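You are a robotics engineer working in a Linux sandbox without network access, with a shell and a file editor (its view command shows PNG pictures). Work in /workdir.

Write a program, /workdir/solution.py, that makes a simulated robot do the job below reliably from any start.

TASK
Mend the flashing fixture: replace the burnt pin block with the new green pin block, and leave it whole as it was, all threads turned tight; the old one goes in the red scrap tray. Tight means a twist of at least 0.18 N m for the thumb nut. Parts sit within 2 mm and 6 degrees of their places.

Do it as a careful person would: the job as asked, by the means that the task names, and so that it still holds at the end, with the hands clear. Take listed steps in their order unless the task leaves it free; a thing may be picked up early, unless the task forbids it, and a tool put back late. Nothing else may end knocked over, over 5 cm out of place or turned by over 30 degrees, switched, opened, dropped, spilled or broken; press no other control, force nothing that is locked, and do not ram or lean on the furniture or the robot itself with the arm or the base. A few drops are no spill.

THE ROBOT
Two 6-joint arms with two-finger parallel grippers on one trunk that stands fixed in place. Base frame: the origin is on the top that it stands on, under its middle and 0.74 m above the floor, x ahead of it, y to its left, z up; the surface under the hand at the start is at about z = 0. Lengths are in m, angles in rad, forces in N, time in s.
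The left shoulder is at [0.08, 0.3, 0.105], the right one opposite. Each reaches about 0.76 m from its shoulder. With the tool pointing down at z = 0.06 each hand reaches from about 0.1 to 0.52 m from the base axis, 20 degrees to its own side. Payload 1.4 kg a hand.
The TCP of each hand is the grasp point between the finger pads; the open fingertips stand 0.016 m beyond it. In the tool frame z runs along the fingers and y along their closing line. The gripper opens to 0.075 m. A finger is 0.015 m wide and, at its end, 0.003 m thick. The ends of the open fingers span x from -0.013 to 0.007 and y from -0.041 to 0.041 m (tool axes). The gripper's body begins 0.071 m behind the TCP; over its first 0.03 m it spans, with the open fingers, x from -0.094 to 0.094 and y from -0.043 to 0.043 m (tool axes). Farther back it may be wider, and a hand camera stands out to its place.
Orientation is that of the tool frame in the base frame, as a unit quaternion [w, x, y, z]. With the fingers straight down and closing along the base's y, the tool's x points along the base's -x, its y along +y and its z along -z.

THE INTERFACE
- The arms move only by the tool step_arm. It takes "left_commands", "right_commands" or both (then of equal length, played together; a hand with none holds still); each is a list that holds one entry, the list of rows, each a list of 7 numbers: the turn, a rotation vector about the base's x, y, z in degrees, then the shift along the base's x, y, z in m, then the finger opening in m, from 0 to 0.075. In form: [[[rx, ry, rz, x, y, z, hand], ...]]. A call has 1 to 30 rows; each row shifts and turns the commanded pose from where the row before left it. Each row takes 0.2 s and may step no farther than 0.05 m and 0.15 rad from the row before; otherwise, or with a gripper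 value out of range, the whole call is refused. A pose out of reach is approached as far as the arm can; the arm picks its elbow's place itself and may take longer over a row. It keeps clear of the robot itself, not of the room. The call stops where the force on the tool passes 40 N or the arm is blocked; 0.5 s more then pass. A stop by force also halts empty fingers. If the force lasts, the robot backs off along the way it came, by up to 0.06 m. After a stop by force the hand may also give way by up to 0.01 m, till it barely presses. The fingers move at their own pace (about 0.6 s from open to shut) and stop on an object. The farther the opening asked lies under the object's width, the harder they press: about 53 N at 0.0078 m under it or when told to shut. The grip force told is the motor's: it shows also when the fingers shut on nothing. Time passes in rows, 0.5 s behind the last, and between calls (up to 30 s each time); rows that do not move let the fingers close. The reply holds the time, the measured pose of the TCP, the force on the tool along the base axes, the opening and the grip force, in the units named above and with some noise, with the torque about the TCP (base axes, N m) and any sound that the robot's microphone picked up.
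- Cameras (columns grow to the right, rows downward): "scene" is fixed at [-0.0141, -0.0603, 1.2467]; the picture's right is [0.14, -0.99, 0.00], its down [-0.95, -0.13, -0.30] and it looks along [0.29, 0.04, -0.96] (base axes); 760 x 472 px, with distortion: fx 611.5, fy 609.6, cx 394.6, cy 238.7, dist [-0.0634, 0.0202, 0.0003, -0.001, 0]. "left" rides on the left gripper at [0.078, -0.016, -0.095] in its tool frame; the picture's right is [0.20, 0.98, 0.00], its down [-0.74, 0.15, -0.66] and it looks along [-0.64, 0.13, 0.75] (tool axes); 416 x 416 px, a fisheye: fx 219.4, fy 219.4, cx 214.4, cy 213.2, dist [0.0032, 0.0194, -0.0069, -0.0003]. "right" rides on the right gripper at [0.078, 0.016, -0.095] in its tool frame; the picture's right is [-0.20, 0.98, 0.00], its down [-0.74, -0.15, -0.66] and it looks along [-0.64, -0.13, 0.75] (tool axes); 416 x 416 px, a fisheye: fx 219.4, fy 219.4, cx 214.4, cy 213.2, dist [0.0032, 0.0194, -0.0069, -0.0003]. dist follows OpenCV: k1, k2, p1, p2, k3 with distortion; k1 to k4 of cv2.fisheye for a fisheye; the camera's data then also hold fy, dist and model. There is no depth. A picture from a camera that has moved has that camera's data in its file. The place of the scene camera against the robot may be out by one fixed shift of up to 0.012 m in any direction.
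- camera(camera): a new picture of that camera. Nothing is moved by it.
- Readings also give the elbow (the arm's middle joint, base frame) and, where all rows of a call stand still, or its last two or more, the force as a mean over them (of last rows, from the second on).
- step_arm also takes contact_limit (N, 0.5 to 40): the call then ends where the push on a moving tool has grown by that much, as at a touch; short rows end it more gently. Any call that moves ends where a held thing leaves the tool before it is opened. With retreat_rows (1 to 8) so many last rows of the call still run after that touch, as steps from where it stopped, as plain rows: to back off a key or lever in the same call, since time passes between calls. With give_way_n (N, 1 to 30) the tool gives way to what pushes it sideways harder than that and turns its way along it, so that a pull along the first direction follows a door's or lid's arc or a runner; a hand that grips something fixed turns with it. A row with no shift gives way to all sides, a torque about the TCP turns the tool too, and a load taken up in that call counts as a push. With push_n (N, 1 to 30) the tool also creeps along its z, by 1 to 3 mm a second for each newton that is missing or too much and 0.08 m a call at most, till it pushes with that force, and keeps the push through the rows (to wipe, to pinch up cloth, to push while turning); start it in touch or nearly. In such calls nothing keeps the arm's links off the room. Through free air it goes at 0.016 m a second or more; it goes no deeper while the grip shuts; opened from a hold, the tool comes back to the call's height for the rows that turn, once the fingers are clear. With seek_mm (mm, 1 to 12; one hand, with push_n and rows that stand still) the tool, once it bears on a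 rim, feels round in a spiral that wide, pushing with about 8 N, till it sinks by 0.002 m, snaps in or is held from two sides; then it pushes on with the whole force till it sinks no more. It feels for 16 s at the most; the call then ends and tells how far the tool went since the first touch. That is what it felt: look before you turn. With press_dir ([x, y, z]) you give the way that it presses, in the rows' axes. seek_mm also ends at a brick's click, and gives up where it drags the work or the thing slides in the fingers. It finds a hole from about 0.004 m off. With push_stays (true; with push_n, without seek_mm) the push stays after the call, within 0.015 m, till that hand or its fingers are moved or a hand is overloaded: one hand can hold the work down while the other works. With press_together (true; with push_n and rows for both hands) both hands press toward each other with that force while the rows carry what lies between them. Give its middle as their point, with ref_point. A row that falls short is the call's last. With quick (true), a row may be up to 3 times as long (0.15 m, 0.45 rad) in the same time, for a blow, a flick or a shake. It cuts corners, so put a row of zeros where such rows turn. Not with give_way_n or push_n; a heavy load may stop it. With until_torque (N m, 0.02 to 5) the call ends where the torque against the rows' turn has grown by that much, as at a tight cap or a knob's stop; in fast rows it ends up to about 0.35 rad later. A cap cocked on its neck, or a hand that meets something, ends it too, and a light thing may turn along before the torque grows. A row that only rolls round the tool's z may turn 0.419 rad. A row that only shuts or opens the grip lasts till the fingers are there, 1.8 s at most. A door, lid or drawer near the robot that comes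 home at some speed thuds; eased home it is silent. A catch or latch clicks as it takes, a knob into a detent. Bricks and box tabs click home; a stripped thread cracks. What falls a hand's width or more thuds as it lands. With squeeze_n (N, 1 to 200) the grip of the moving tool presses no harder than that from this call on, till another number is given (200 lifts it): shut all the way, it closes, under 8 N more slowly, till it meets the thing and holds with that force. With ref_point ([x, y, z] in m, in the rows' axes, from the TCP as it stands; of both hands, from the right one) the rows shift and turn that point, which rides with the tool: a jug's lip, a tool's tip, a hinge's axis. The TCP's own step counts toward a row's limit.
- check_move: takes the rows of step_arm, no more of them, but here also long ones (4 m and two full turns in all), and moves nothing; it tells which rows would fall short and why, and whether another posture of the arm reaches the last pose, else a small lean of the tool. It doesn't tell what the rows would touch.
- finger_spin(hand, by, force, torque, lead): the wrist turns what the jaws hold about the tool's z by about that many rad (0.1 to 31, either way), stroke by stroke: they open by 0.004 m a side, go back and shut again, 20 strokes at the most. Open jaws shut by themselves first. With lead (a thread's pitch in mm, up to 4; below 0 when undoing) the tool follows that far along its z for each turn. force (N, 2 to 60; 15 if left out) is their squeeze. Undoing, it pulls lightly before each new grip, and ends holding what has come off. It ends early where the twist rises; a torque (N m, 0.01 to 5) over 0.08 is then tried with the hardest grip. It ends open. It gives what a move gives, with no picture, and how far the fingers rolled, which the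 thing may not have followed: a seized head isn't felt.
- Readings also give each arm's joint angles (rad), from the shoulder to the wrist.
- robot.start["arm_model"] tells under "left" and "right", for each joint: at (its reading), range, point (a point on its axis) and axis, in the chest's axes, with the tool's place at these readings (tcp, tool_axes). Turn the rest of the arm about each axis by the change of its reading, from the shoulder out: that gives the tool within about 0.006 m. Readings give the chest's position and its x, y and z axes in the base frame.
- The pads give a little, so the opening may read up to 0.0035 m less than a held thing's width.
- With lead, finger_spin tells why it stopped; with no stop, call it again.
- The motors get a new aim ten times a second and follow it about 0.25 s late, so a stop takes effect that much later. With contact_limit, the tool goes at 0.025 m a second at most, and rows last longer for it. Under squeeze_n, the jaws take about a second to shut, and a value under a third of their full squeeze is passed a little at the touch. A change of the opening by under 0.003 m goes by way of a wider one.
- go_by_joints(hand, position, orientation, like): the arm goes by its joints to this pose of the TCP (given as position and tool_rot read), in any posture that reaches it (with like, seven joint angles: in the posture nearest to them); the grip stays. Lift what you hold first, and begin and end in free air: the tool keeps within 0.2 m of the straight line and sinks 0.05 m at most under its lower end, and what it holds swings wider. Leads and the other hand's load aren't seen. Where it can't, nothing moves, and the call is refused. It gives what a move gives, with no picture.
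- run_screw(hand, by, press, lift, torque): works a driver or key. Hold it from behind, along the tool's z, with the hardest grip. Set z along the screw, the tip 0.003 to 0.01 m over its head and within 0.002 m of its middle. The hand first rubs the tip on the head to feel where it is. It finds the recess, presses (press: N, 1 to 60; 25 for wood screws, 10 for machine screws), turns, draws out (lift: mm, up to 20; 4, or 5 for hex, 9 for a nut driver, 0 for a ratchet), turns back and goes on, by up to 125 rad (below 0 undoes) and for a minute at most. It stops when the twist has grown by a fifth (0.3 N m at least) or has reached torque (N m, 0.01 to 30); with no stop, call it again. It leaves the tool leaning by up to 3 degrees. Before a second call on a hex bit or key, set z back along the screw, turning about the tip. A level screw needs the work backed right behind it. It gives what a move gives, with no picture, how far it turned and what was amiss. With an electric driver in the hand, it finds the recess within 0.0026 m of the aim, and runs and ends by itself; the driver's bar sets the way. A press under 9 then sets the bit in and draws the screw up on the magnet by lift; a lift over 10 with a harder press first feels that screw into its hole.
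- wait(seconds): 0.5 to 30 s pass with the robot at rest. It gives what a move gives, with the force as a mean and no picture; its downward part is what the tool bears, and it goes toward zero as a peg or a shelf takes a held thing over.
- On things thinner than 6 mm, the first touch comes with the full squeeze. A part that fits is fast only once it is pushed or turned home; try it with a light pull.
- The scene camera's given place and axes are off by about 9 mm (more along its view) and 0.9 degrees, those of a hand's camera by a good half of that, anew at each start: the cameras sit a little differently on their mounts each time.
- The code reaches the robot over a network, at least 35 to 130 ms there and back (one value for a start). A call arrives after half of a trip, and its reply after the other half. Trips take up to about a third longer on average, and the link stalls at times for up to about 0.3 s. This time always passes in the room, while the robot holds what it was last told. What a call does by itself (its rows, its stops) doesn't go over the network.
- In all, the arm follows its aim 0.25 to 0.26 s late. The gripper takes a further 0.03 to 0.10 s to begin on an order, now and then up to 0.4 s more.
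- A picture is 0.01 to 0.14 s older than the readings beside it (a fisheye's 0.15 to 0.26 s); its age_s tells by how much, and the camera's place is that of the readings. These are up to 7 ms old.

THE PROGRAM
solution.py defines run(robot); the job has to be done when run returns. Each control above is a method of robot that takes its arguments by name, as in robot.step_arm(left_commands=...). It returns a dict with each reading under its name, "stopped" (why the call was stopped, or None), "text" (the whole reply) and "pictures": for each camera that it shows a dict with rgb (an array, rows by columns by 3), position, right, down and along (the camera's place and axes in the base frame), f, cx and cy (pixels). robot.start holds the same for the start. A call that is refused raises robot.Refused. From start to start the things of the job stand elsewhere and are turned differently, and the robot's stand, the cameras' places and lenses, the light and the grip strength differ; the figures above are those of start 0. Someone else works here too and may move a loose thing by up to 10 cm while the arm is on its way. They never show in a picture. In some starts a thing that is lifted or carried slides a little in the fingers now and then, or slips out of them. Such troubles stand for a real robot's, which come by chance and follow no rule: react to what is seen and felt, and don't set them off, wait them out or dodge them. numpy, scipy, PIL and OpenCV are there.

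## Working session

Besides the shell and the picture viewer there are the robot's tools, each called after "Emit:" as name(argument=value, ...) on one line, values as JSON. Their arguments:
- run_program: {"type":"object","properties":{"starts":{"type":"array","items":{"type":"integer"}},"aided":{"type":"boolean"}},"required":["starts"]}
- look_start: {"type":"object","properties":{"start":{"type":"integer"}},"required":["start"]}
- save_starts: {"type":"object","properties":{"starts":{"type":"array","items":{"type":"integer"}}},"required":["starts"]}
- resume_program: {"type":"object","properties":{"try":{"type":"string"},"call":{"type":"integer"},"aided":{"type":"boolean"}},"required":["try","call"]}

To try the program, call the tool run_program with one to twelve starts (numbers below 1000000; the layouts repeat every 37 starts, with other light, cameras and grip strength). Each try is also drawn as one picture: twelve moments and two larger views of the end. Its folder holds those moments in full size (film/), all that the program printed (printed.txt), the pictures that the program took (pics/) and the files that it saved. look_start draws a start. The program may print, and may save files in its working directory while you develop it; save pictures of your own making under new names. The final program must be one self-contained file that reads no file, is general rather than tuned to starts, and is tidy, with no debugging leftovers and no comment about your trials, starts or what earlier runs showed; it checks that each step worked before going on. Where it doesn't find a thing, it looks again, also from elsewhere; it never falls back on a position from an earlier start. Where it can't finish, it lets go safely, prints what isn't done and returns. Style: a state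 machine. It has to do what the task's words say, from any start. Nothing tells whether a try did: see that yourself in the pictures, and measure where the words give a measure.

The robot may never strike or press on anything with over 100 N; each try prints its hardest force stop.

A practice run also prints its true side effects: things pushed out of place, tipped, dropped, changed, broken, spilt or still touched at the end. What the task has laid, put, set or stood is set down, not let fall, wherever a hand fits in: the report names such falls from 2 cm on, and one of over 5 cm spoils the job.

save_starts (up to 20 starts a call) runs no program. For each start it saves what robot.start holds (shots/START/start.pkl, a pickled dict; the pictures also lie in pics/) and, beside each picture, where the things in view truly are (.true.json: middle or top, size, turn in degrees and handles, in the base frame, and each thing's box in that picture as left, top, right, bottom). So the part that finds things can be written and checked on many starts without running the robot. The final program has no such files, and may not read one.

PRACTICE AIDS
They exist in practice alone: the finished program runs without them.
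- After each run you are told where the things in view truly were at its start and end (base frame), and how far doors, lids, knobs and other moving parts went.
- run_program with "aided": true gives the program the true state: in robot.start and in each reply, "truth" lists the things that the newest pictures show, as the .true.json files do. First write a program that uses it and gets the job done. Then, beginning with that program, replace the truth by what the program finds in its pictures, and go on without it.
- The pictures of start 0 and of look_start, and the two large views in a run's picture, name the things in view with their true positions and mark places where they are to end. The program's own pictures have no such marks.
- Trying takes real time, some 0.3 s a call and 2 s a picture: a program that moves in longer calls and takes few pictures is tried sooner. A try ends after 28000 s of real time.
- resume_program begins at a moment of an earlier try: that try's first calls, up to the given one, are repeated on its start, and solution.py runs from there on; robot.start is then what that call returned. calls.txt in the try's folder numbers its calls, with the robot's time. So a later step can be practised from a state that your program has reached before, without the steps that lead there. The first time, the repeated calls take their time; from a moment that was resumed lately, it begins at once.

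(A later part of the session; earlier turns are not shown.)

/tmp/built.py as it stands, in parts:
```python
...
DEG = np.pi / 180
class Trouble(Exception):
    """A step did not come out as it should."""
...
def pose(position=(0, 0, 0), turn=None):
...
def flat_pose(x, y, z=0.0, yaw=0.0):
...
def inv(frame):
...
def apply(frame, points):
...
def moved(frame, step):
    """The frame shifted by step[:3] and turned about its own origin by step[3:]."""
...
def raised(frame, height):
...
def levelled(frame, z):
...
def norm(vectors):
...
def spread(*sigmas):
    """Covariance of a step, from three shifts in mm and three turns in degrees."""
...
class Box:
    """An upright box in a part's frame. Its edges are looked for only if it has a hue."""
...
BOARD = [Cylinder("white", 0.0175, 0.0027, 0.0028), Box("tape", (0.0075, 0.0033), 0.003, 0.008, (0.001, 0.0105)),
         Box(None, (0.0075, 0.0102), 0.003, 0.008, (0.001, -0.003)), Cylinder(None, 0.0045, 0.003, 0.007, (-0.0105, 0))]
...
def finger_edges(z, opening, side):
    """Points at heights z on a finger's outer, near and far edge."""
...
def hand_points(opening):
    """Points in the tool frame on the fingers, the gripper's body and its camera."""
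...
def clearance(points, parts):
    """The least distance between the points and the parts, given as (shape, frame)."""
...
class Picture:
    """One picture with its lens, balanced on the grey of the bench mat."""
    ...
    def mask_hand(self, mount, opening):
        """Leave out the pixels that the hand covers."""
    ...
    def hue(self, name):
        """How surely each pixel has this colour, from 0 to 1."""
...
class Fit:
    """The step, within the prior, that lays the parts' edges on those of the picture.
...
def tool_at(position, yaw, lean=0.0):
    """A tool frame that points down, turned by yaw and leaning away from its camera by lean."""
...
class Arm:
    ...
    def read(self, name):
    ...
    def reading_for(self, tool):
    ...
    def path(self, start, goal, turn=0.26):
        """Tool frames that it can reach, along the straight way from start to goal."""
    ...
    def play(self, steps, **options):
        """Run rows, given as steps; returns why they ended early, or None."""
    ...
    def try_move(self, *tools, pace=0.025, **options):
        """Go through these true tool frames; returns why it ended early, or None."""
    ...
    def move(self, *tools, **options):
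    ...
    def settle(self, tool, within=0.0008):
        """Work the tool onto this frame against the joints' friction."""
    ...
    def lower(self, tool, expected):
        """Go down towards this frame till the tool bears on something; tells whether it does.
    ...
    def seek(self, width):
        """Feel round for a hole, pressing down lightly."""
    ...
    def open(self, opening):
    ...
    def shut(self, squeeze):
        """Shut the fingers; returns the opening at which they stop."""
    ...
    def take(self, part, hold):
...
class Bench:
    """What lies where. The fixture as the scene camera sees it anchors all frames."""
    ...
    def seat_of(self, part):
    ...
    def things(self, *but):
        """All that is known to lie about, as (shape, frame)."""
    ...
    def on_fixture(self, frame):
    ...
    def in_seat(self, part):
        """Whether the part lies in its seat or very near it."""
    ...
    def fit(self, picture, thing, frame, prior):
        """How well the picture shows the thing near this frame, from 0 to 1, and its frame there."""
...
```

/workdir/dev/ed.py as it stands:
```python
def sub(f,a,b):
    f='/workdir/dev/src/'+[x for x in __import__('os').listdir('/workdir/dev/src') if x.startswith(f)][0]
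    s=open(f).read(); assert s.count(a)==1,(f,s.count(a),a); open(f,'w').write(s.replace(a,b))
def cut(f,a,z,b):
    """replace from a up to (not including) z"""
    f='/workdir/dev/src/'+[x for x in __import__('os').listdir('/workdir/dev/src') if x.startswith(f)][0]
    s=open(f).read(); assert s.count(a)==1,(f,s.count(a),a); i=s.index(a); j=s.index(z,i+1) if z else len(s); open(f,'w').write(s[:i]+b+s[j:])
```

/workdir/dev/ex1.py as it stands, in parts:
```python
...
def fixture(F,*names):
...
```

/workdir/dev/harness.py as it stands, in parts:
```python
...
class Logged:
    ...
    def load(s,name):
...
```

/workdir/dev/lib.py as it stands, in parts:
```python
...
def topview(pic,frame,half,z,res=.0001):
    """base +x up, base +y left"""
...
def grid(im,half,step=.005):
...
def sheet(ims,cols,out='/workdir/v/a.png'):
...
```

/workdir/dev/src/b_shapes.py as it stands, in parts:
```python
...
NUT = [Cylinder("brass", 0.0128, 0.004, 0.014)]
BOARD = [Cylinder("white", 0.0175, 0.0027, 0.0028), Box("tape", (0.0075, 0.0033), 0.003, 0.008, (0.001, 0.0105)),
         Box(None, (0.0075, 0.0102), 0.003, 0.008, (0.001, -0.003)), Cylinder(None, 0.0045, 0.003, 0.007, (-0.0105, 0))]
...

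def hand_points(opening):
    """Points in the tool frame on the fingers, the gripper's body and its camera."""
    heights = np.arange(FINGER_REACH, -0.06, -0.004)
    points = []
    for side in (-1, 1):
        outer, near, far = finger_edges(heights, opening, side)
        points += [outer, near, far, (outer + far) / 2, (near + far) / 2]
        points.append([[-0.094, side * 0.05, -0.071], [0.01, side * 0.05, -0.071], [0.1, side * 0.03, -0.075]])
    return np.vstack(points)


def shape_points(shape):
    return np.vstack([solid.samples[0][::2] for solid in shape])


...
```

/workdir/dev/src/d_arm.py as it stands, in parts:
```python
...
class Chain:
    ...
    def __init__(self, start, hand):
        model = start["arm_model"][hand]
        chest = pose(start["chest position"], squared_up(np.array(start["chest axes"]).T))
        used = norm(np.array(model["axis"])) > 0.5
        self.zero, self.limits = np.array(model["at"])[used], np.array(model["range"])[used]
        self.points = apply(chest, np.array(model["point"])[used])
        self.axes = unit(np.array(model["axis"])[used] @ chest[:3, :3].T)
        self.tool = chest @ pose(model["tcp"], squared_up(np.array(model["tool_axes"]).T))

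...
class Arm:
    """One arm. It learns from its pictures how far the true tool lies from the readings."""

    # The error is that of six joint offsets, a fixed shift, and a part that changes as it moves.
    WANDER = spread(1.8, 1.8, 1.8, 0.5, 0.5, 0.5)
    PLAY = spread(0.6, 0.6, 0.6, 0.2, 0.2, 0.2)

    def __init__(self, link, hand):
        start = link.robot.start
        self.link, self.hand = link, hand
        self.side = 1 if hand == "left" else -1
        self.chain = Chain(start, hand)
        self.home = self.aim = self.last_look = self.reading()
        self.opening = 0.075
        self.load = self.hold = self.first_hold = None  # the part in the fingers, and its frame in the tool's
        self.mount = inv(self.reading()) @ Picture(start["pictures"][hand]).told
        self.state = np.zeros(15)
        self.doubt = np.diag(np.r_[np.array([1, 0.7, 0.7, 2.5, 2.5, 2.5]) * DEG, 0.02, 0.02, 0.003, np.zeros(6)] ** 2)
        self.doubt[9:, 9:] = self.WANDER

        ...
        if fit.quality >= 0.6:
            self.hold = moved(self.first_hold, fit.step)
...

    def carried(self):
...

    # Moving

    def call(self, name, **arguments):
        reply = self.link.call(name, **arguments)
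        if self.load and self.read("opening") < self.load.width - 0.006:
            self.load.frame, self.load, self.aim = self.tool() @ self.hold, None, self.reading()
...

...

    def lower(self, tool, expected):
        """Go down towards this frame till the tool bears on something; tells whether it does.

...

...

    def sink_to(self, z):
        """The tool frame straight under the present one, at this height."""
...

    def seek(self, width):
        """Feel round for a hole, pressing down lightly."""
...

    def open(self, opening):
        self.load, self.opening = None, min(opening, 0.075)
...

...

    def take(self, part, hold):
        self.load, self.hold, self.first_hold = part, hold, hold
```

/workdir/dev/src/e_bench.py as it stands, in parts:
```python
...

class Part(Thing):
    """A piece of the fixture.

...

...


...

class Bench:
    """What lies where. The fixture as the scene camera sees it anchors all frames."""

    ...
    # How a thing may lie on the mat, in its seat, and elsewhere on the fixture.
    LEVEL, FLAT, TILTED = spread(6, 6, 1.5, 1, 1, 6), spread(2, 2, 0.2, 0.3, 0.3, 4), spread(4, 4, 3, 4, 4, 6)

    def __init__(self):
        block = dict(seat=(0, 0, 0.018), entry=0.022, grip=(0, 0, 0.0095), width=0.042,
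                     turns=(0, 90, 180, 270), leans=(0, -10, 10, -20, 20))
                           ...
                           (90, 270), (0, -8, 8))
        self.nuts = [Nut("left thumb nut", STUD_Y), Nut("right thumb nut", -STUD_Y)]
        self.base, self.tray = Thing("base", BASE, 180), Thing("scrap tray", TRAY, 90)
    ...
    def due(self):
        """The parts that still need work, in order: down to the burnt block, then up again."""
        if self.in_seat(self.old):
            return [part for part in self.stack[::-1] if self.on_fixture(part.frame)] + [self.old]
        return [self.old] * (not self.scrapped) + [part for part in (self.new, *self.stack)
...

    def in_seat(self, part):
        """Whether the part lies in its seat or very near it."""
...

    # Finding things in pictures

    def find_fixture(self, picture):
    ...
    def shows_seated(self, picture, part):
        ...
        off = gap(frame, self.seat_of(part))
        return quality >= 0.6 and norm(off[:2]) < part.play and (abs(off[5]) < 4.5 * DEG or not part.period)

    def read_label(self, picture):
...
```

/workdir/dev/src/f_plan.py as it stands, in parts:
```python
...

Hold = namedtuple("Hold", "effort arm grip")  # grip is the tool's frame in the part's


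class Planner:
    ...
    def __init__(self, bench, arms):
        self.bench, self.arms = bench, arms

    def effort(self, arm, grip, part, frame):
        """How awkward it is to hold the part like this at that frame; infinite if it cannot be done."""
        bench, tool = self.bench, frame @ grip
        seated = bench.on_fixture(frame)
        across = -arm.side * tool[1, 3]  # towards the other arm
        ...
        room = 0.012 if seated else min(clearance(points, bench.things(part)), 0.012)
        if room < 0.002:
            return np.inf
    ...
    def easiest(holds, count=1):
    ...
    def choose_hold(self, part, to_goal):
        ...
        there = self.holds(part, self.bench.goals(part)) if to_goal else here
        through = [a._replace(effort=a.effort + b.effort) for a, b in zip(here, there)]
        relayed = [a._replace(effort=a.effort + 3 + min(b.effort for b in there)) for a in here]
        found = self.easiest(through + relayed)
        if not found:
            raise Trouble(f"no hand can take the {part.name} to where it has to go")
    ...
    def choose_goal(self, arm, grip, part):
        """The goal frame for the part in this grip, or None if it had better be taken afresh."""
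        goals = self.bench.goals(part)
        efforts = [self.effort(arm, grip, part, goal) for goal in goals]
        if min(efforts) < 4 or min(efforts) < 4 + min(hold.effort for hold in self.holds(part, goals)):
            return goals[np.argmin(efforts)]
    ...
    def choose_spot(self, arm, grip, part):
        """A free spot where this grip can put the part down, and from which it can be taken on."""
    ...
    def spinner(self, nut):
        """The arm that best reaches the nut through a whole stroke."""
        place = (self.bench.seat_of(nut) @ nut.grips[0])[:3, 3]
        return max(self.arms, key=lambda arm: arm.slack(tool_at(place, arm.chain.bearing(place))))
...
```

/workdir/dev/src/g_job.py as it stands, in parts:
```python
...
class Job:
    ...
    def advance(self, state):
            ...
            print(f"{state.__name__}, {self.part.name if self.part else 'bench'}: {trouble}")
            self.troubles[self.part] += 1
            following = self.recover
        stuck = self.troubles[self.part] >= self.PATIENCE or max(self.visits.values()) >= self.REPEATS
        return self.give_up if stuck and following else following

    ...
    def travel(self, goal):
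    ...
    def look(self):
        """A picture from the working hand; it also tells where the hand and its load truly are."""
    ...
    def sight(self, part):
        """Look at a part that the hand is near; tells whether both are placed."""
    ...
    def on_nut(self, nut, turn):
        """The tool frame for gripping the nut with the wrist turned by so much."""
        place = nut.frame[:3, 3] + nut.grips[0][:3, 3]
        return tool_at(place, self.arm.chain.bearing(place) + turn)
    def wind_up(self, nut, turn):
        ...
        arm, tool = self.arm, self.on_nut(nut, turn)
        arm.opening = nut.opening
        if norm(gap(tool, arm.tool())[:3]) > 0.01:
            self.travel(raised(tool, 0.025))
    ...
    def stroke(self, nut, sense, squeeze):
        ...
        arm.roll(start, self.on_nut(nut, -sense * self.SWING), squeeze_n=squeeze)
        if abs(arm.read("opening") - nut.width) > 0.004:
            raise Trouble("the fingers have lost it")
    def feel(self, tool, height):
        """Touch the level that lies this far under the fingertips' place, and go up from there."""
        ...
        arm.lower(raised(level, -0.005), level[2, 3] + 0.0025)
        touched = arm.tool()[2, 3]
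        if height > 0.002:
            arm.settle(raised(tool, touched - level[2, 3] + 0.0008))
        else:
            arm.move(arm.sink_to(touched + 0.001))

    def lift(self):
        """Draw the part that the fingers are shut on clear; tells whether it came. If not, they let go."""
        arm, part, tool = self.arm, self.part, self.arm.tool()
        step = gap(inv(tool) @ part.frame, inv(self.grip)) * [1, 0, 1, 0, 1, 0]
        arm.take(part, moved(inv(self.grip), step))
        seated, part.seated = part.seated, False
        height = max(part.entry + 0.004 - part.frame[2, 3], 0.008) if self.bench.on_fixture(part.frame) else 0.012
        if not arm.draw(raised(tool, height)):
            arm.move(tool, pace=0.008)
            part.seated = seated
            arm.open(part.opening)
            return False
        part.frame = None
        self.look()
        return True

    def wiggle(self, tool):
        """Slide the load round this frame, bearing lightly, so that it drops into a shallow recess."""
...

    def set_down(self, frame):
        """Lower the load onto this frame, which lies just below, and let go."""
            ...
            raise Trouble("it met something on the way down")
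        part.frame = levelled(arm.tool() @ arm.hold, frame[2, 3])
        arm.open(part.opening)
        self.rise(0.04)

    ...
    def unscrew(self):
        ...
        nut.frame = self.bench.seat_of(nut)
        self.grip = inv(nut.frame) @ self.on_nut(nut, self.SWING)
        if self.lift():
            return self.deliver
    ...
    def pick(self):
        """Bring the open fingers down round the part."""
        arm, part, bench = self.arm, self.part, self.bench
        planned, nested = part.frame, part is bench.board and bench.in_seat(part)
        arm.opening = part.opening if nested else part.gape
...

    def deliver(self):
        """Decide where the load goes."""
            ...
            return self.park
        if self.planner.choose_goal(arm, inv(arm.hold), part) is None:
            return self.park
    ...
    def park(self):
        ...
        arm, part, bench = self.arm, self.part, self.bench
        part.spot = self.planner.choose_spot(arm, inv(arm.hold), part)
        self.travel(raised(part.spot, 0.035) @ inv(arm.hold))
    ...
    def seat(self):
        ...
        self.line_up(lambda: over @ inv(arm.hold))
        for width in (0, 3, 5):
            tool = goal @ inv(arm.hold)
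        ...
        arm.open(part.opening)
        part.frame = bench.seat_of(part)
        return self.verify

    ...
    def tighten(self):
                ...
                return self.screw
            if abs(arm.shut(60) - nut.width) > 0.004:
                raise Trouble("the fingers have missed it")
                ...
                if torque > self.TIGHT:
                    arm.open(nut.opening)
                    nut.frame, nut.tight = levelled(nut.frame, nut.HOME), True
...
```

View /workdir/v/a.png

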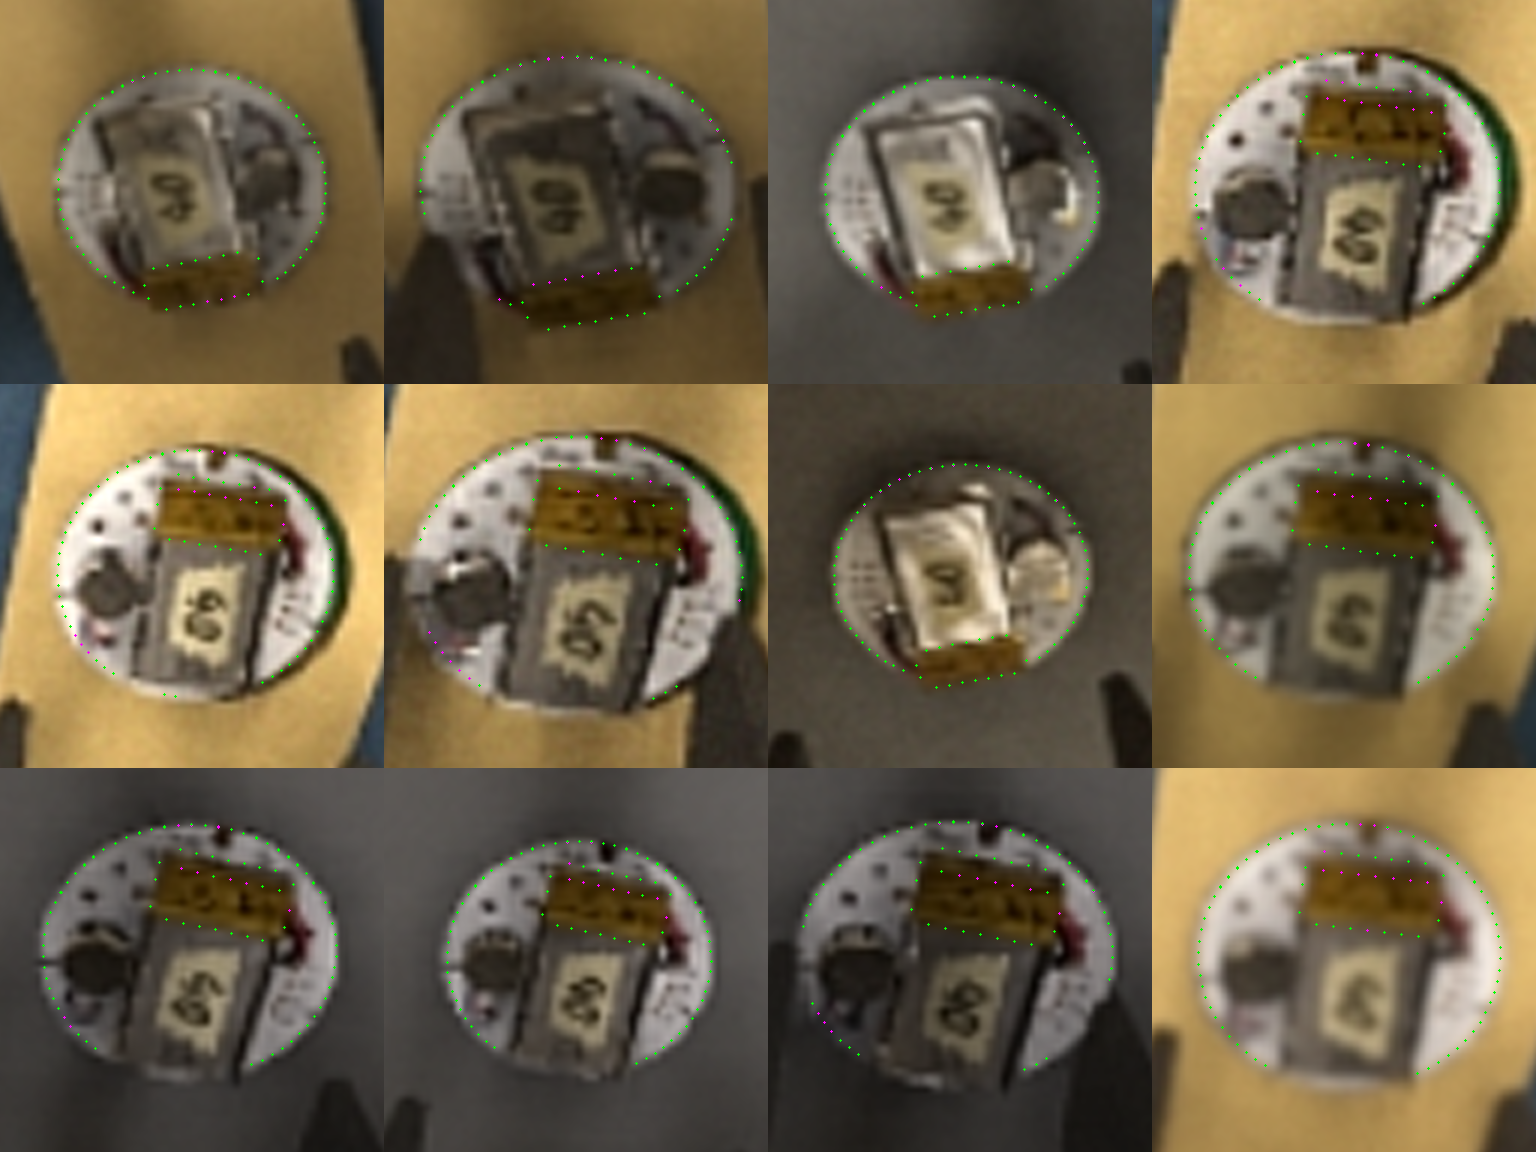

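```bash
cd /workdir/dev; cat > t12.py <<'EOF'
from lib import *
import lib
cases=pickle.load(open('/tmp/board.pkl','rb'))[::2]; P=[]
for run,n,shot,L,f,t in cases:
    p=Picture(shot); p.mask_hand(L['mount'],L['opening']); p.camera=L['camera']; p.maps['dark']=1-p.hue('white'); P.append((p,f,L))
def test(name,shape,prior=Bench.FLAT,reaches=(6,4,3,2,2)):
    E=[]
    for p,f,L in P:
        e=[]
        for d in(-5,0,5):
            g=f@flat_pose(0,0,0,d*DEG); fit=Fit(p,lambda s:inv(p.camera)@moved(g,s),prior,[(shape,np.eye(4))],reaches=reaches); e.append(d+fit.step[5]/DEG)
        near=apply(inv(f),p.camera[:3,3])[1]>0
        E.append(e+[fit.quality,near])
    E=np.array(E,float)
    for near in(1,0):
        m=E[:,4]==near; print(name,'near' if near else 'far',m.sum(),'mean',E[m,:4].mean(0),'sd',E[m,:4].std(0),'max',np.abs(E[m,:3]).max(0),'minq',E[m,3].min().round(2))
if __name__=='__main__':
    test('now',BOARD)
    test('wide prior',BOARD,spread(2,2,.2,.3,.3,15))
    test('dark',[BOARD[0],BOARD[1],Box("dark",(0.0075,0.0102),0.003,0.008,(0.001,-0.003)),BOARD[3]],spread(2,2,.2,.3,.3,15))
EOF
python3 t12.py; python3 - <<'EOF'
from t12 import *
ims=[]
for z in(.003,.0055,.008):
  for near in(1,0):
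    S=[topview(p,f,.021,z,.0001).astype(float) for p,f,L in P if (apply(inv(f),p.camera[:3,3])[1]>0)==near]
    m=np.mean([s/s.mean() for s in S],0); ims.append(grid(np.clip(m*125,0,255).astype(np.uint8),.021))
sheet([ims[i] for i in(0,2,4,1,3,5)],3)
EOF
```

```text
now near 69 mean [-3.81 -0.45  4.36  0.89] sd [0.45 0.33 0.4  0.05] max [4.9  1.27 5.17] minq 0.69
now far 24 mean [-4.33 -0.12  4.59  0.91] sd [0.48 0.3  0.27 0.04] max [5.37 0.64 5.14] minq 0.79
wide prior near 69 mean [-1.68 -1.2  -0.51  0.93] sd [0.79 0.77 0.84 0.05] max [3.54 2.87 2.19] minq 0.72
wide prior far 24 mean [-1.64 -0.98  0.15  0.93] sd [1.49 1.45 1.3  0.04] max [4.71 3.93 3.05] minq 0.84
dark near 69 mean [-0.84 -0.46 -0.07  0.9 ] sd [0.83 0.92 0.98 0.06] max [2.52 2.29 2.53] minq 0.68
dark far 24 mean [0.58 1.41 1.84 0.79] sd [0.76 1.07 1.06 0.06] max [2.4  4.11 4.34] minq 0.64
```

View /workdir/v/a.png

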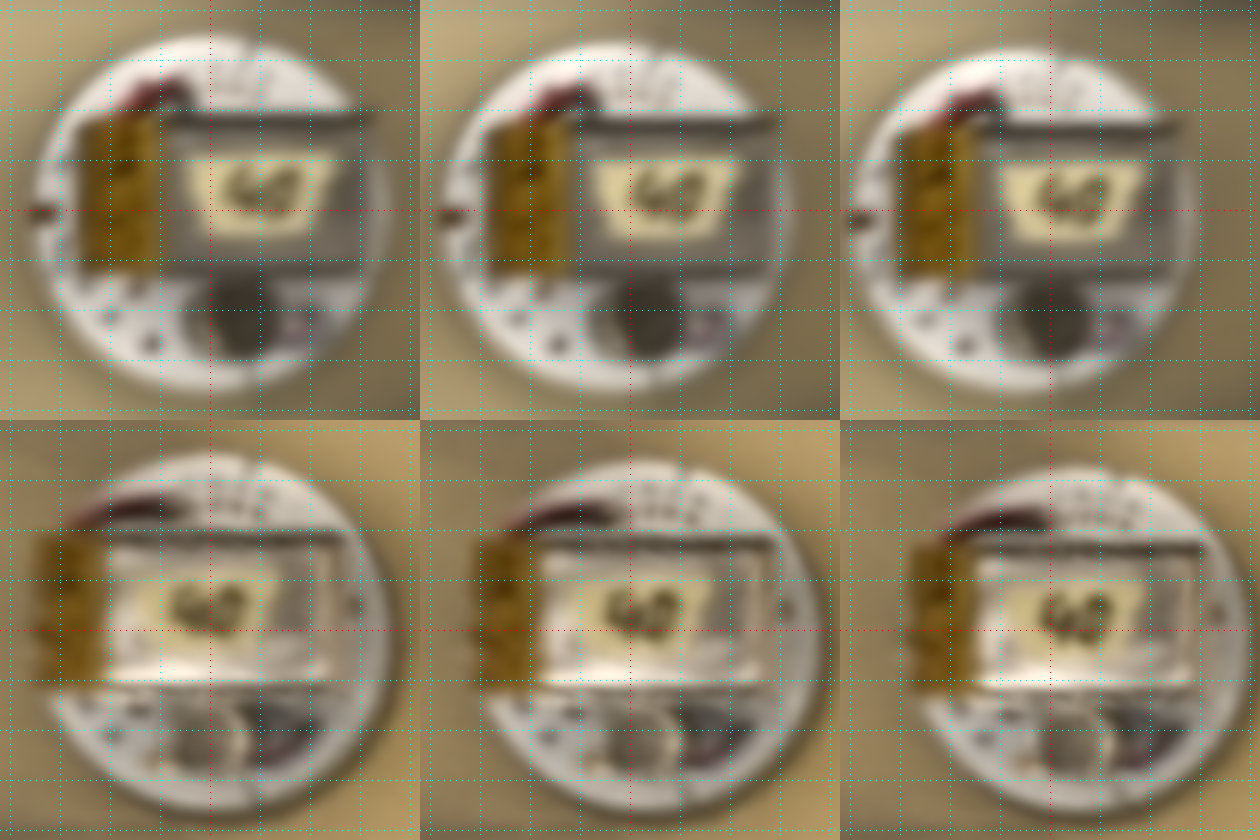

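```bash
cd /workdir/dev; cp -r src src_bak3; cat > /tmp/e3.py <<'EOF'
import sys; sys.path.insert(0,'/workdir/dev')
from ed import *
sub('b_','0.003, 0.008, (0.001, 0.0105))','0.003, 0.008, (0.0012, 0.0105))')
cut('b_','def hand_points(opening):','def shape_points','''def hand_points(opening):
    """Points in the tool frame that enclose the fingers, the gripper's body and its camera."""
    heights = np.arange(FINGER_REACH, -0.06, -0.004)
    points = []
    for side in (-1, 1):
        outer, near, _ = finger_edges(heights, opening, side)
        back = np.interp(heights, (-0.044, FINGER_REACH), (-0.094, -0.008))
        for edge in (outer, near):
            points += [edge + np.outer(share * (back - FINGER_NEAR), (1, 0, 0)) for share in (0, 0.5, 1)]
        points.append([[-0.094, side * 0.05, -0.071], [0.01, side * 0.05, -0.071], [0.1, side * 0.03, -0.075]])
    return np.vstack(points)


''')

# arm
sub('d_','''        self.points = apply(chest''','''        self.limits[2, 0] = 0.68  # with a straighter elbow the arm no longer follows its commands
        self.points = apply(chest''')
sub('d_','''        self.load = self.hold = self.first_hold = None  # the part in the fingers, and its frame in the tool's
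''','''        self.load = self.grip = None  # the part in the fingers, and how it was taken
        self.hold = self.first_hold = None  # its frame in the tool's, now and at first
''')
sub('d_','self.load.width - 0.006','self.grip.width - 0.006')
sub('d_','''    # Moving
''','''    def present_grip(self):
        return self.grip._replace(tool=inv(self.hold))

    # Moving
''')
cut('d_','    def lower(self, tool, expected):','    def sink_to','''    def lower(self, tool, expected, most=13):
        """Go down towards this frame till the tool bears on something; tells whether it does.

        Friction can pass for a touch, so one above the expected height must take a push of most.
        """
        limit, goal = 4, self.reading_for(tool)
        for _ in range(12):
            before = self.tool()[2, 3]
            why = self.try_move(tool, pace=0.002, contact_limit=limit)
            if why == "out of reach":
                raise Trouble(f"the {self.hand} arm cannot reach down there")
            if not why:
                return False
            self.aim = raised(goal, self.aim[2, 3] - goal[2, 3])
            if before - self.tool()[2, 3] < 0.0007:
                if before < expected or limit >= most:
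                    break
                limit += 3
        return True

    def jiggle(self, tool):
        """Ease off and come down again, swaying about this frame's line so that the load finds its opening."""
        start, frames = raised(tool, self.tool()[2, 3] + 0.003 - tool[2, 3]), []
        for k in range(28):
            sway, way = 0.0028 * np.sin(k * np.pi / 3), 0.26 * k
            frames.append(moved(start, np.array([sway * np.cos(way), sway * np.sin(way), -0.0002 * k,
                                                 0, 0, np.sin(0.7 * k) * DEG])))
        self.move(*frames, raised(start, -0.0056))

    def draw(self, tool):
        """Pull the load up to this frame; tells whether it came."""
        for _ in range(6):
            before = self.tool()[2, 3]
            why = self.try_move(*self.path(self.tool(), tool)[1:], pace=0.004, contact_limit=14)
            if not why or self.tool()[2, 3] - before < 0.001:
                break
        return tool[2, 3] - self.tool()[2, 3] < 0.0055

''')
cut('d_','    def seek(self, width):','    def open(self','')
sub('d_','''    def take(self, part, hold):
        self.load, self.hold, self.first_hold = part, hold, hold
''','''    def take(self, part, grip, hold):
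        self.load, self.grip, self.hold, self.first_hold = part, grip, hold, hold

    def release(self):
        """Take the push off the load, and let go of it."""
        self.play([np.r_[0.0012 * UP, 0, 0, 0]])
        self.open(self.grip.width + self.SPARE)
''')
sub('d_','''    PLAY = spread(0.6, 0.6, 0.6, 0.2, 0.2, 0.2)
''','''    PLAY = spread(0.6, 0.6, 0.6, 0.2, 0.2, 0.2)
    SPARE = 0.009  # the least that the fingers open beyond a thing's width
''')

# bench
cut('e_','class Part(Thing):','class Bench:','''# A way to take a part: the tool's frame in the part's, the width there and the opening to come down with.
# Grips that differ only in their lean are of one kind. A makeshift serves only to move it to a free spot.
Grip = namedtuple("Grip", "tool width opening kind makeshift")


def grips(places, width, opening, turns, leans=(0,), makeshift=False):
    """Grips with the fingertips at each of the places, and the tool turned and leaning by these degrees."""
    return [Grip(tool_at(place + UP * FINGER_NEAR * abs(lean) * DEG, turn * DEG, lean * DEG) @ pose(-UP * FINGER_REACH),
                 width, opening, (place, turn), makeshift) for place in places for turn in turns for lean in leans]


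class Part(Thing):
    """A piece of the fixture.

    seat is its foot in the fixture's frame, entry the foot's height where it first meets the fixture.
    """

    def __init__(self, name, shape, period, seat, entry, ways, squeeze=40):
        super().__init__(name, shape, period)
        self.seat, self.entry, self.grips, self.squeeze = pose(seat), entry, ways, squeeze
        self.spot = None  # a place on the mat that is kept free for it
        self.tight = True  # only a nut can be loose


class Nut(Part):
    """A thumb nut. Its seat is where the thread begins; screwed home, its foot is at HOME."""

    HOME, PITCH, WIDTH = 0.059, 0.001, 0.0256

    def __init__(self, name, y):
        super().__init__(name, NUT, 0, (0, y, 0.065), STUD_TOP,
                         grips([(0, 0, 0.006)], self.WIDTH, 0.046, range(0, 360, 30)))


''')
sub('e_','spread(6, 6, 1.5, 1, 1, 6), spread(2, 2, 0.2, 0.3, 0.3, 4), spread(4, 4, 3, 4, 4, 6)','spread(6, 6, 1.5, 1, 1, 15), spread(2, 2, 0.2, 0.3, 0.3, 15), spread(4, 4, 3, 4, 4, 15)')
cut('e_','        block = dict(','        self.nuts = [Nut(','''        block = (90, (0, 0, 0.018), 0.022, grips([(0, 0, 0.0095)], 0.042, 0.062, (0, 90, 180, 270), (0, -10, 10, -20, 20)))
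        self.old = Part("burnt pin block", OLD_BLOCK, *block)
        self.new = Part("green pin block", NEW_BLOCK, *block)
        self.plate = Part("nest plate", PLATE, 180, (0, 0, 0.034), STUD_TOP,
                          grips([(0, 0, 0.0008)], 0.05, 0.07, (90, 270), (0, -6, 6))
                          + grips([(x, 0, 0.0008) for x in (-0.021, 0.021)], 0.008, 0.024, (90, 270), makeshift=True))
        self.board = Part("reference board", BOARD, 360, (0, 0, 0.037), 0.04,
                          grips([(-0.003, 0, 0.0037)], 0.023, 0.05, (90, 270), (0, -4, 4)), squeeze=20)
        self.bridge = Part("red bridge", BRIDGE, 180, (0, 0, 0.04), STUD_TOP,
                           grips([(0, 0, 0.008)], 0.022, 0.042, (90, 270), (0, -8, 8))
                           + grips([(0, y, 0.008) for y in (-0.05, 0.05)], 0.022, 0.034, (90, 270), makeshift=True))
''')
sub('e_','''        if self.in_seat(self.old):
''','''        if self.old.seated or self.at_seat(self.old, self.old.frame):
''')
cut('e_','    def in_seat(self, part):','    # Finding things','''    def at_seat(self, part, frame):
        """Whether the part, at this frame, lies in its seat or very near it."""
        return norm(gap(frame, self.seat_of(part))[:3]) < 0.008

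''')
sub('e_','''        return quality >= 0.6 and norm(off[:2]) < part.play and (abs(off[5]) < 4.5 * DEG or not part.period)
''','''        askew = self.fit(picture, part, frame, self.TILTED)[0]
        return quality > max(0.6, askew - 0.12) and norm(off[:2]) < 0.002 and (abs(off[5]) < 4 * DEG or not part.period)
''')

# planner
sub('f_','''Hold = namedtuple("Hold", "effort arm grip")  # grip is the tool's frame in the part's
''','''Hold = namedtuple("Hold", "effort arm grip")
''')
sub('f_','''        self.bench, self.arms = bench, arms
''','''        self.bench, self.arms = bench, arms
        self.failures = Counter()  # by part, arm and kind of grip, where the part now lies
''')
cut('f_','        bench, tool = self.bench, frame @ grip\n','        if room < 0.002:','''        bench, tool, seated = self.bench, frame @ grip.tool, self.bench.at_seat(part, frame)
        across = -arm.side * tool[1, 3]  # towards the other arm
        if across > 0.11 or (seated and grip.makeshift):
            return np.inf
        slack = arm.slack(raised(tool, bench.headroom(part, frame)))
        if slack < -2 * DEG or arm.slack(tool) < DEG:
            return np.inf
        points = apply(tool, hand_points(grip.opening))
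        room = 0.012 if seated else min(clearance(points, bench.things(part)), 0.012)
''')
sub('f_','''        through = [a._replace(effort=a.effort + b.effort) for a, b in zip(here, there)]
        relayed = [a._replace(effort=a.effort + 3 + min(b.effort for b in there)) for a in here]
        found = self.easiest(through + relayed)
''','''        relay = 3 + min(b.effort for b in there)
        found = self.easiest(a._replace(effort=a.effort + (relay if a.grip.makeshift else min(b.effort, relay))
                                        + 2.5 * self.failures[part, a.arm, a.grip.kind]) for a, b in zip(here, there))
''')
sub('f_','''        efforts = [self.effort(arm, grip, part, goal) for goal in goals]
''','''        efforts = [self.effort(arm, grip, part, goal) for goal in goals]
''')
sub('f_','self.bench.seat_of(nut) @ nut.grips[0])','self.bench.seat_of(nut) @ nut.grips[0].tool)')
sub('e_','''    # Finding things in pictures
''','''    def headroom(self, part, frame):
        """How far the part has to be lifted from this frame to come clear."""
        return max(0.012, (part.entry + 0.004 - frame[2, 3]) * self.on_fixture(frame))

    # Finding things in pictures
''')

# job
sub('g_','''            self.troubles[self.part] += 1
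''','''            self.troubles[self.part] += 1
            if state in (self.pick, self.grasp):
                self.planner.failures[self.part, self.arm, self.grip.kind] += 1
''')
sub('g_','nut.grips[0][:3, 3]','nut.grips[0].tool[:3, 3]')
sub('g_','''        arm.opening = nut.opening
''','''        arm.opening = nut.grips[0].opening
''')
sub('g_','abs(arm.read("opening") - nut.width)','abs(arm.read("opening") - nut.WIDTH)')
cut('g_','    def lift(self):','    def set_down(self, frame):','''    def lift(self):
        """Draw the part that the fingers are shut on clear; tells whether it came. If not, they let go."""
        arm, part, grip, tool = self.arm, self.part, self.grip, self.arm.tool()
        step = gap(inv(tool) @ part.frame, inv(grip.tool)) * [1, 0, 1, 0, 1, 0]
        arm.take(part, grip, moved(inv(grip.tool), step))
        seated, part.seated = part.seated, False
        if not arm.draw(raised(tool, self.bench.headroom(part, part.frame))):
            arm.move(tool, pace=0.008)
            part.seated = seated
            arm.open(grip.opening)
            return False
        part.frame = None
        self.planner.failures.clear()
        self.look()
        return True

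''')
sub('g_','''        part.frame = levelled(arm.tool() @ arm.hold, frame[2, 3])
        arm.open(part.opening)
''','''        part.frame = levelled(arm.tool() @ arm.hold, frame[2, 3])
        arm.release()
''')
sub('g_','''        touched = arm.tool()[2, 3]
''','''        touched = arm.tool()[2, 3]
        if touched > level[2, 3] + 0.006:
            raise Trouble("the hand meets something on the way down")
''')
sub('g_','''        self.grip = inv(nut.frame) @ self.on_nut(nut, self.SWING)
''','''        self.grip = nut.grips[0]._replace(tool=inv(nut.frame) @ self.on_nut(nut, self.SWING))
''')
cut('g_','        arm, part, bench = self.arm, self.part, self.bench\n        planned, nested','    def deliver(self):','''        arm, part, grip, bench = self.arm, self.part, self.grip, self.bench
        planned, nested = part.frame, part is bench.board and bench.at_seat(part, part.frame)
        arm.opening = grip.width + arm.SPARE if nested else grip.opening
        self.travel(raised(planned @ grip.tool, 0.045))
        if not self.sight(part):
            return self.find
        if part is bench.new and not bench.label_read:
            return self.find
        change = gap(part.frame, planned)
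        if norm(change[:3]) > 0.015 or abs(change[5]) > 10 * DEG:
            return self.choose
        # For a thin part the height is felt out: on the board's own disc in the nest, else on the mat.
        ledge = BOARD[0].z1 if nested else 0.0 if part.top < 0.01 and part.frame[2, 3] == 0 else None
        tips = grip.tool[2, 3] - FINGER_REACH
        for height in (part.top - tips + 0.006, 0.0 if ledge is None else 0.002):
            arm.move(*arm.path(arm.tool(), raised(part.frame @ grip.tool, height))[1:], pace=0.008)
            if not self.sight(part):
                raise Trouble("it does not show under the hand")
            arm.settle(raised(part.frame @ grip.tool, height))
        if ledge is not None:
            self.feel(part.frame @ grip.tool, part.grips[0].tool[2, 3] - FINGER_REACH - ledge)
        return self.grasp

    def grasp(self):
        """Shut the fingers, a little higher if they catch on something wider, and lift the part."""
        arm, part, wide = self.arm, self.part, self.arm.opening
        for _ in range(3):
            excess = arm.shut(part.squeeze) - self.grip.width
            if -0.004 < excess < 0.002:
                break
            arm.open(wide)
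            if excess < 0:
                raise Trouble("the fingers have missed it")
            arm.settle(raised(arm.tool(), 0.0015))
        else:
            raise Trouble("the fingers do not get to its sides")
        if self.lift():
            return self.deliver
        if part in self.bench.nuts and self.bench.at_seat(part, part.frame):
            part.frame, part.seated = self.bench.seat_of(part), True
        raise Trouble("it does not come away")

''')
s=open('/workdir/dev/src/g_job.py').read()
s=s.replace('choose_goal(arm, inv(arm.hold),','choose_goal(arm, arm.present_grip(),').replace('choose_spot(arm, inv(arm.hold),','choose_spot(arm, arm.present_grip(),')
open('/workdir/dev/src/g_job.py','w').write(s)
cut('g_','        for width in (0, 3, 5):','        part.frame = bench.seat_of(part)\n        return self.verify','''        for attempt in range(4):
            tool = goal @ inv(arm.hold)
            if attempt:
                arm.jiggle(tool)
            arm.lower(raised(tool, -0.008), tool[2, 3] + 0.002, most=7)
            self.look()
            off = gap(arm.tool() @ arm.hold, goal)
            if off[2] < 0.002 and norm(off[:2]) < 0.0015 + 0.0004 * attempt:
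                break
        else:
            raise Trouble(f"it stays {norm(off[:3]):.4f} m from its place")
        arm.release()
''')
sub('g_','arm.shut(60) - nut.width','arm.shut(60) - nut.WIDTH')
sub('g_','arm.open(nut.opening)','arm.open(nut.grips[0].opening)')
EOF
python3 /tmp/e3.py; python3 -c "import lib"; grep -n "\.opening\b" src/g_job.py src/f_plan.py; grep -n "\.width\|in_seat\|\.play\b\|gape" src/*.py; cat t2.py
```

```text
src/g_job.py:118:        arm.opening = nut.grips[0].opening
src/g_job.py:134:        arm.opening = 0.0
src/g_job.py:160:            arm.open(grip.opening)
src/g_job.py:255:        arm.opening = grip.width + arm.SPARE if nested else grip.opening
src/g_job.py:278:        arm, part, wide = self.arm, self.part, self.arm.opening
src/g_job.py:397:                    arm.open(nut.grips[0].opening)
src/g_job.py:422:            arm.open(max(arm.opening, 0.035))
src/g_job.py:441:            arm.open(max(arm.opening, 0.035))
src/f_plan.py:22:        points = apply(tool, hand_points(grip.opening))
src/f_plan.py:82:        points = hand_points(max(arm.opening, float(arm.read("opening"))))
src/d_arm.py:234:        if self.load and self.read("opening") < self.grip.width - 0.006:
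src/d_arm.py:259:        return self.play(self.steps([self.reading_for(tool) for tool in tools], pace) + [np.zeros(6)], **options)
src/d_arm.py:270:        why = self.play([np.zeros(6), *steps, np.zeros(6)], quick=True, **options)
src/d_arm.py:285:            self.play(self.steps([moved(self.aim, 0.7 * error)], 0.01))
src/d_arm.py:333:        self.play([np.zeros(6)] * 3)
src/d_arm.py:338:        self.play([np.zeros(6)] * 6, squeeze_n=squeeze)
src/d_arm.py:346:        self.play([np.r_[0.0012 * UP, 0, 0, 0]])
src/d_arm.py:347:        self.open(self.grip.width + self.SPARE)
src/g_job.py:255:        arm.opening = grip.width + arm.SPARE if nested else grip.opening
src/g_job.py:280:            excess = arm.shut(part.squeeze) - self.grip.width
from lib import *
class R:
    class Refused(Exception): pass
ims=[]
for i in map(int,sys.argv[1:]):
    r=R(); r.start=pickle.load(open(f'../shots/{i}/start.pkl','rb')); job=Job(r); b=job.bench; t0=time.time()
    sc=Picture(r.start['pictures']['scene']); ok=b.find_fixture(sc); b.note_mat(sc); t=truths(i); off=b.base.frame[:3,3]-np.r_[t['nest plate']['centre'][:2],0]
    o=[]
    for th,n in((b.tray,'red scrap tray'),(b.new,'green pin block')):
        th.frame=b.discover(sc,th)
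        o.append(None if th.frame is None else (((th.frame[:3,3]-off-t[n]['centre'])[:2]*1000).round() if n in t else '?'))
        if th.frame is None and n in t: th.frame=flat_pose(*(t[n]['centre']+off)[:2],0,t[n]['yaw']*DEG)
    for a in job.arms: a.state[6:9]=off
    t1=time.time()
    try:
        job.allot()
        o+=[(h.arm.hand[0],round(h.effort,1)) for p in(b.plate,b.board,b.bridge,*b.nuts) for h in [job.planner.choose_hold(p,False)]]
        o+=[(h.arm.hand[0],round(h.effort,1)) for p in(b.old,b.new) for h in [job.planner.choose_hold(p,True)]]
    except Exception as e: o.append(repr(e))
    print(i,ok,*o,round(t1-t0,1),round(time.time()-t1,1))
    im=np.stack([b.bare*120]*3,-1).astype(np.uint8)
    for sh,fr in b.things()+[(p.shape,p.spot) for p in b.stack if p.spot is not None]:
        c=(apply(fr,shape_points(sh))-BENCH_CELLS[0,0])[:,1::-1]/CELL; cv2.polylines(im,[cv2.convexHull(np.round(c).astype(np.int32))],True,(255,200,0))
    ims.append(im[::-1,::-1])
sheet(ims,3)
```

```bash
cd /workdir; ls; ls dev dev/src; wc -l dev/src/*.py; cat solution.py; cat dev/devrun.py; cat dev/cfg.json
```

```text
crop.py
dev
mont.py
pics
pp.sh
runs
shots
solution.py
start0
v
dev:
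__pycache__
cfg.json
core.py
devrun.py
ed.py
ex1.py
ex2.py
ex3.py
fing.pkl
harness.py
kin.pkl
lg.py
lib.py
lv.py
m1.py
m2.py
m3.py
old
p12.pkl
pv.py
r1.py
r2.py
r3.py
rob.py
src
src_bak1
src_bak2
src_bak3
t1.py
t10.py
t11.py
t12.py
t2.py
t3.py
t4.py
t5.py
t6.py
t7.py
t8.py
t9.py
vis.py

dev/src:
a_geometry.py
b_shapes.py
c_pictures.py
d_arm.py
e_bench.py
f_plan.py
g_job.py
   99 dev/src/a_geometry.py
  160 dev/src/b_shapes.py
  317 dev/src/c_pictures.py
  348 dev/src/d_arm.py
  265 dev/src/e_bench.py
   93 dev/src/f_plan.py
  456 dev/src/g_job.py
 1738 total
import sys; sys.path.insert(0,'/workdir/dev')
import devrun
def run(robot):
    devrun.go(robot)
"""Development runner: traces the states, logs all calls, dumps the state at each transition."""
import sys,os,pickle,time,json,traceback
sys.path.insert(0,'/workdir/dev')
import numpy as np
import lib
from lib import *
from harness import Logged
CFG=json.load(open('/workdir/dev/cfg.json')) if os.path.exists('/workdir/dev/cfg.json') else {}
def tstr(r,name):
    if 'nut' in name: name='thumb nut'
    t=r.truth(name) or []
    return ' '.join(f"{(np.array(x['centre'])*1000).round(1).tolist()} y{x['yaw']} t{x['tilt']}" for x in t)
def hooks(r,N):
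    V=CFG.get('verbose')
    r.looks=[]
    tb=Arm.take_bearings
    def take(self,p,parts,others=(),least=.55):
        cam=p.camera; f=tb(self,p,parts,others,least)
        r.looks.append(dict(n=N(),hand=self.hand,before=cam,camera=p.camera,mount=self.mount,opening=float(self.read('opening')),parts=parts,others=others,quality=f.quality,count=f.count,step=f.step,pixels=getattr(f,'pixels',None),met=getattr(f,'met',None),hold=self.hold if self.load else None,load=self.load and self.load.name,tool=self.tool(),doubt=self.tool_doubt()))
        return f
    Arm.take_bearings=take
    lo=Arm.lower
    def lower(self,tool,expected):
        x=lo(self,tool,expected); print(f'    [{N()}] lower {x} z-expected {(self.tool()[2,3]-expected)*1000:.1f} xy {gap(self.tool(),tool)[:2]*1000}'); return x
    Arm.lower=lower
    nh=Job.nut_height
    def nut_height(self,nut):
        h=nh(self,nut); r.nh.append(f'{h*1000:.1f}/{nut.frame[2,3]*1000:.1f}'); return h
    Job.nut_height=nut_height; r.nh=[]
    ss=Bench.shows_seated
    def shows_seated(self,picture,part):
        q,f=self.fit(picture,part,self.seat_of(part),self.FLAT); off=gap(f,self.seat_of(part)); x=ss(self,picture,part)
        print(f'    [{N()}] seat off {off[:3]*1000} {off[3:]/DEG} q{q:.2f} {x}'); return x
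    Bench.shows_seated=shows_seated
def go(robot):
    out=sys.stdout; sys.stdout=open('trace.txt','w',buffering=1)
    try: go2(robot)
    except Exception: traceback.print_exc(file=sys.stdout); raise
    finally:
        sys.stdout.close(); sys.stdout=out
        print(*[l[:110] for l in open('trace.txt') if not l.startswith(('[',' '))][-7:],sep='')
def go2(robot):
    r=Logged(robot); n0=0; hooks(r,lambda:n0+len(r.log)-1)
    os.makedirs('st',exist_ok=True)
    try:
        if CFG.get('resume'):
            job,name,n0=r.load(CFG['resume']); name=CFG.get('state') or name; state=getattr(job,name)
            if CFG.get('exec'): exec(CFG['exec'])
        else:
            job=Job(r); state=job.begin
        while state:
            n=n0+len(r.log)-1; t=time.time(); name=state.__name__
            r.dump((job,name,n),f'st/{n:04d}_{name}.pkl')
            state=job.advance(state)
            p=job.part
            if name not in('choose','deliver'):
                print(f"[{n}] {name} {job.arm.hand[0]} {p.name if p else ''} {job.link.reply.get('time_s',0):.0f}s/{time.time()-t:.0f}s",tstr(r,p.name) if p else '',flush=True)
            if r.nh: print('    nut',*r.nh); r.nh.clear()
            if CFG.get('exp') and name=='allot': __import__(CFG['exp']).go(job,r); break
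            if CFG.get('stop') and eval(CFG['stop']): break
    finally:
        r.save(); pickle.dump(r.looks,open('looks.pkl','wb'))
{"stop":"sum(job.troubles.values())>=5 or max(job.visits.values())>=7"}
```

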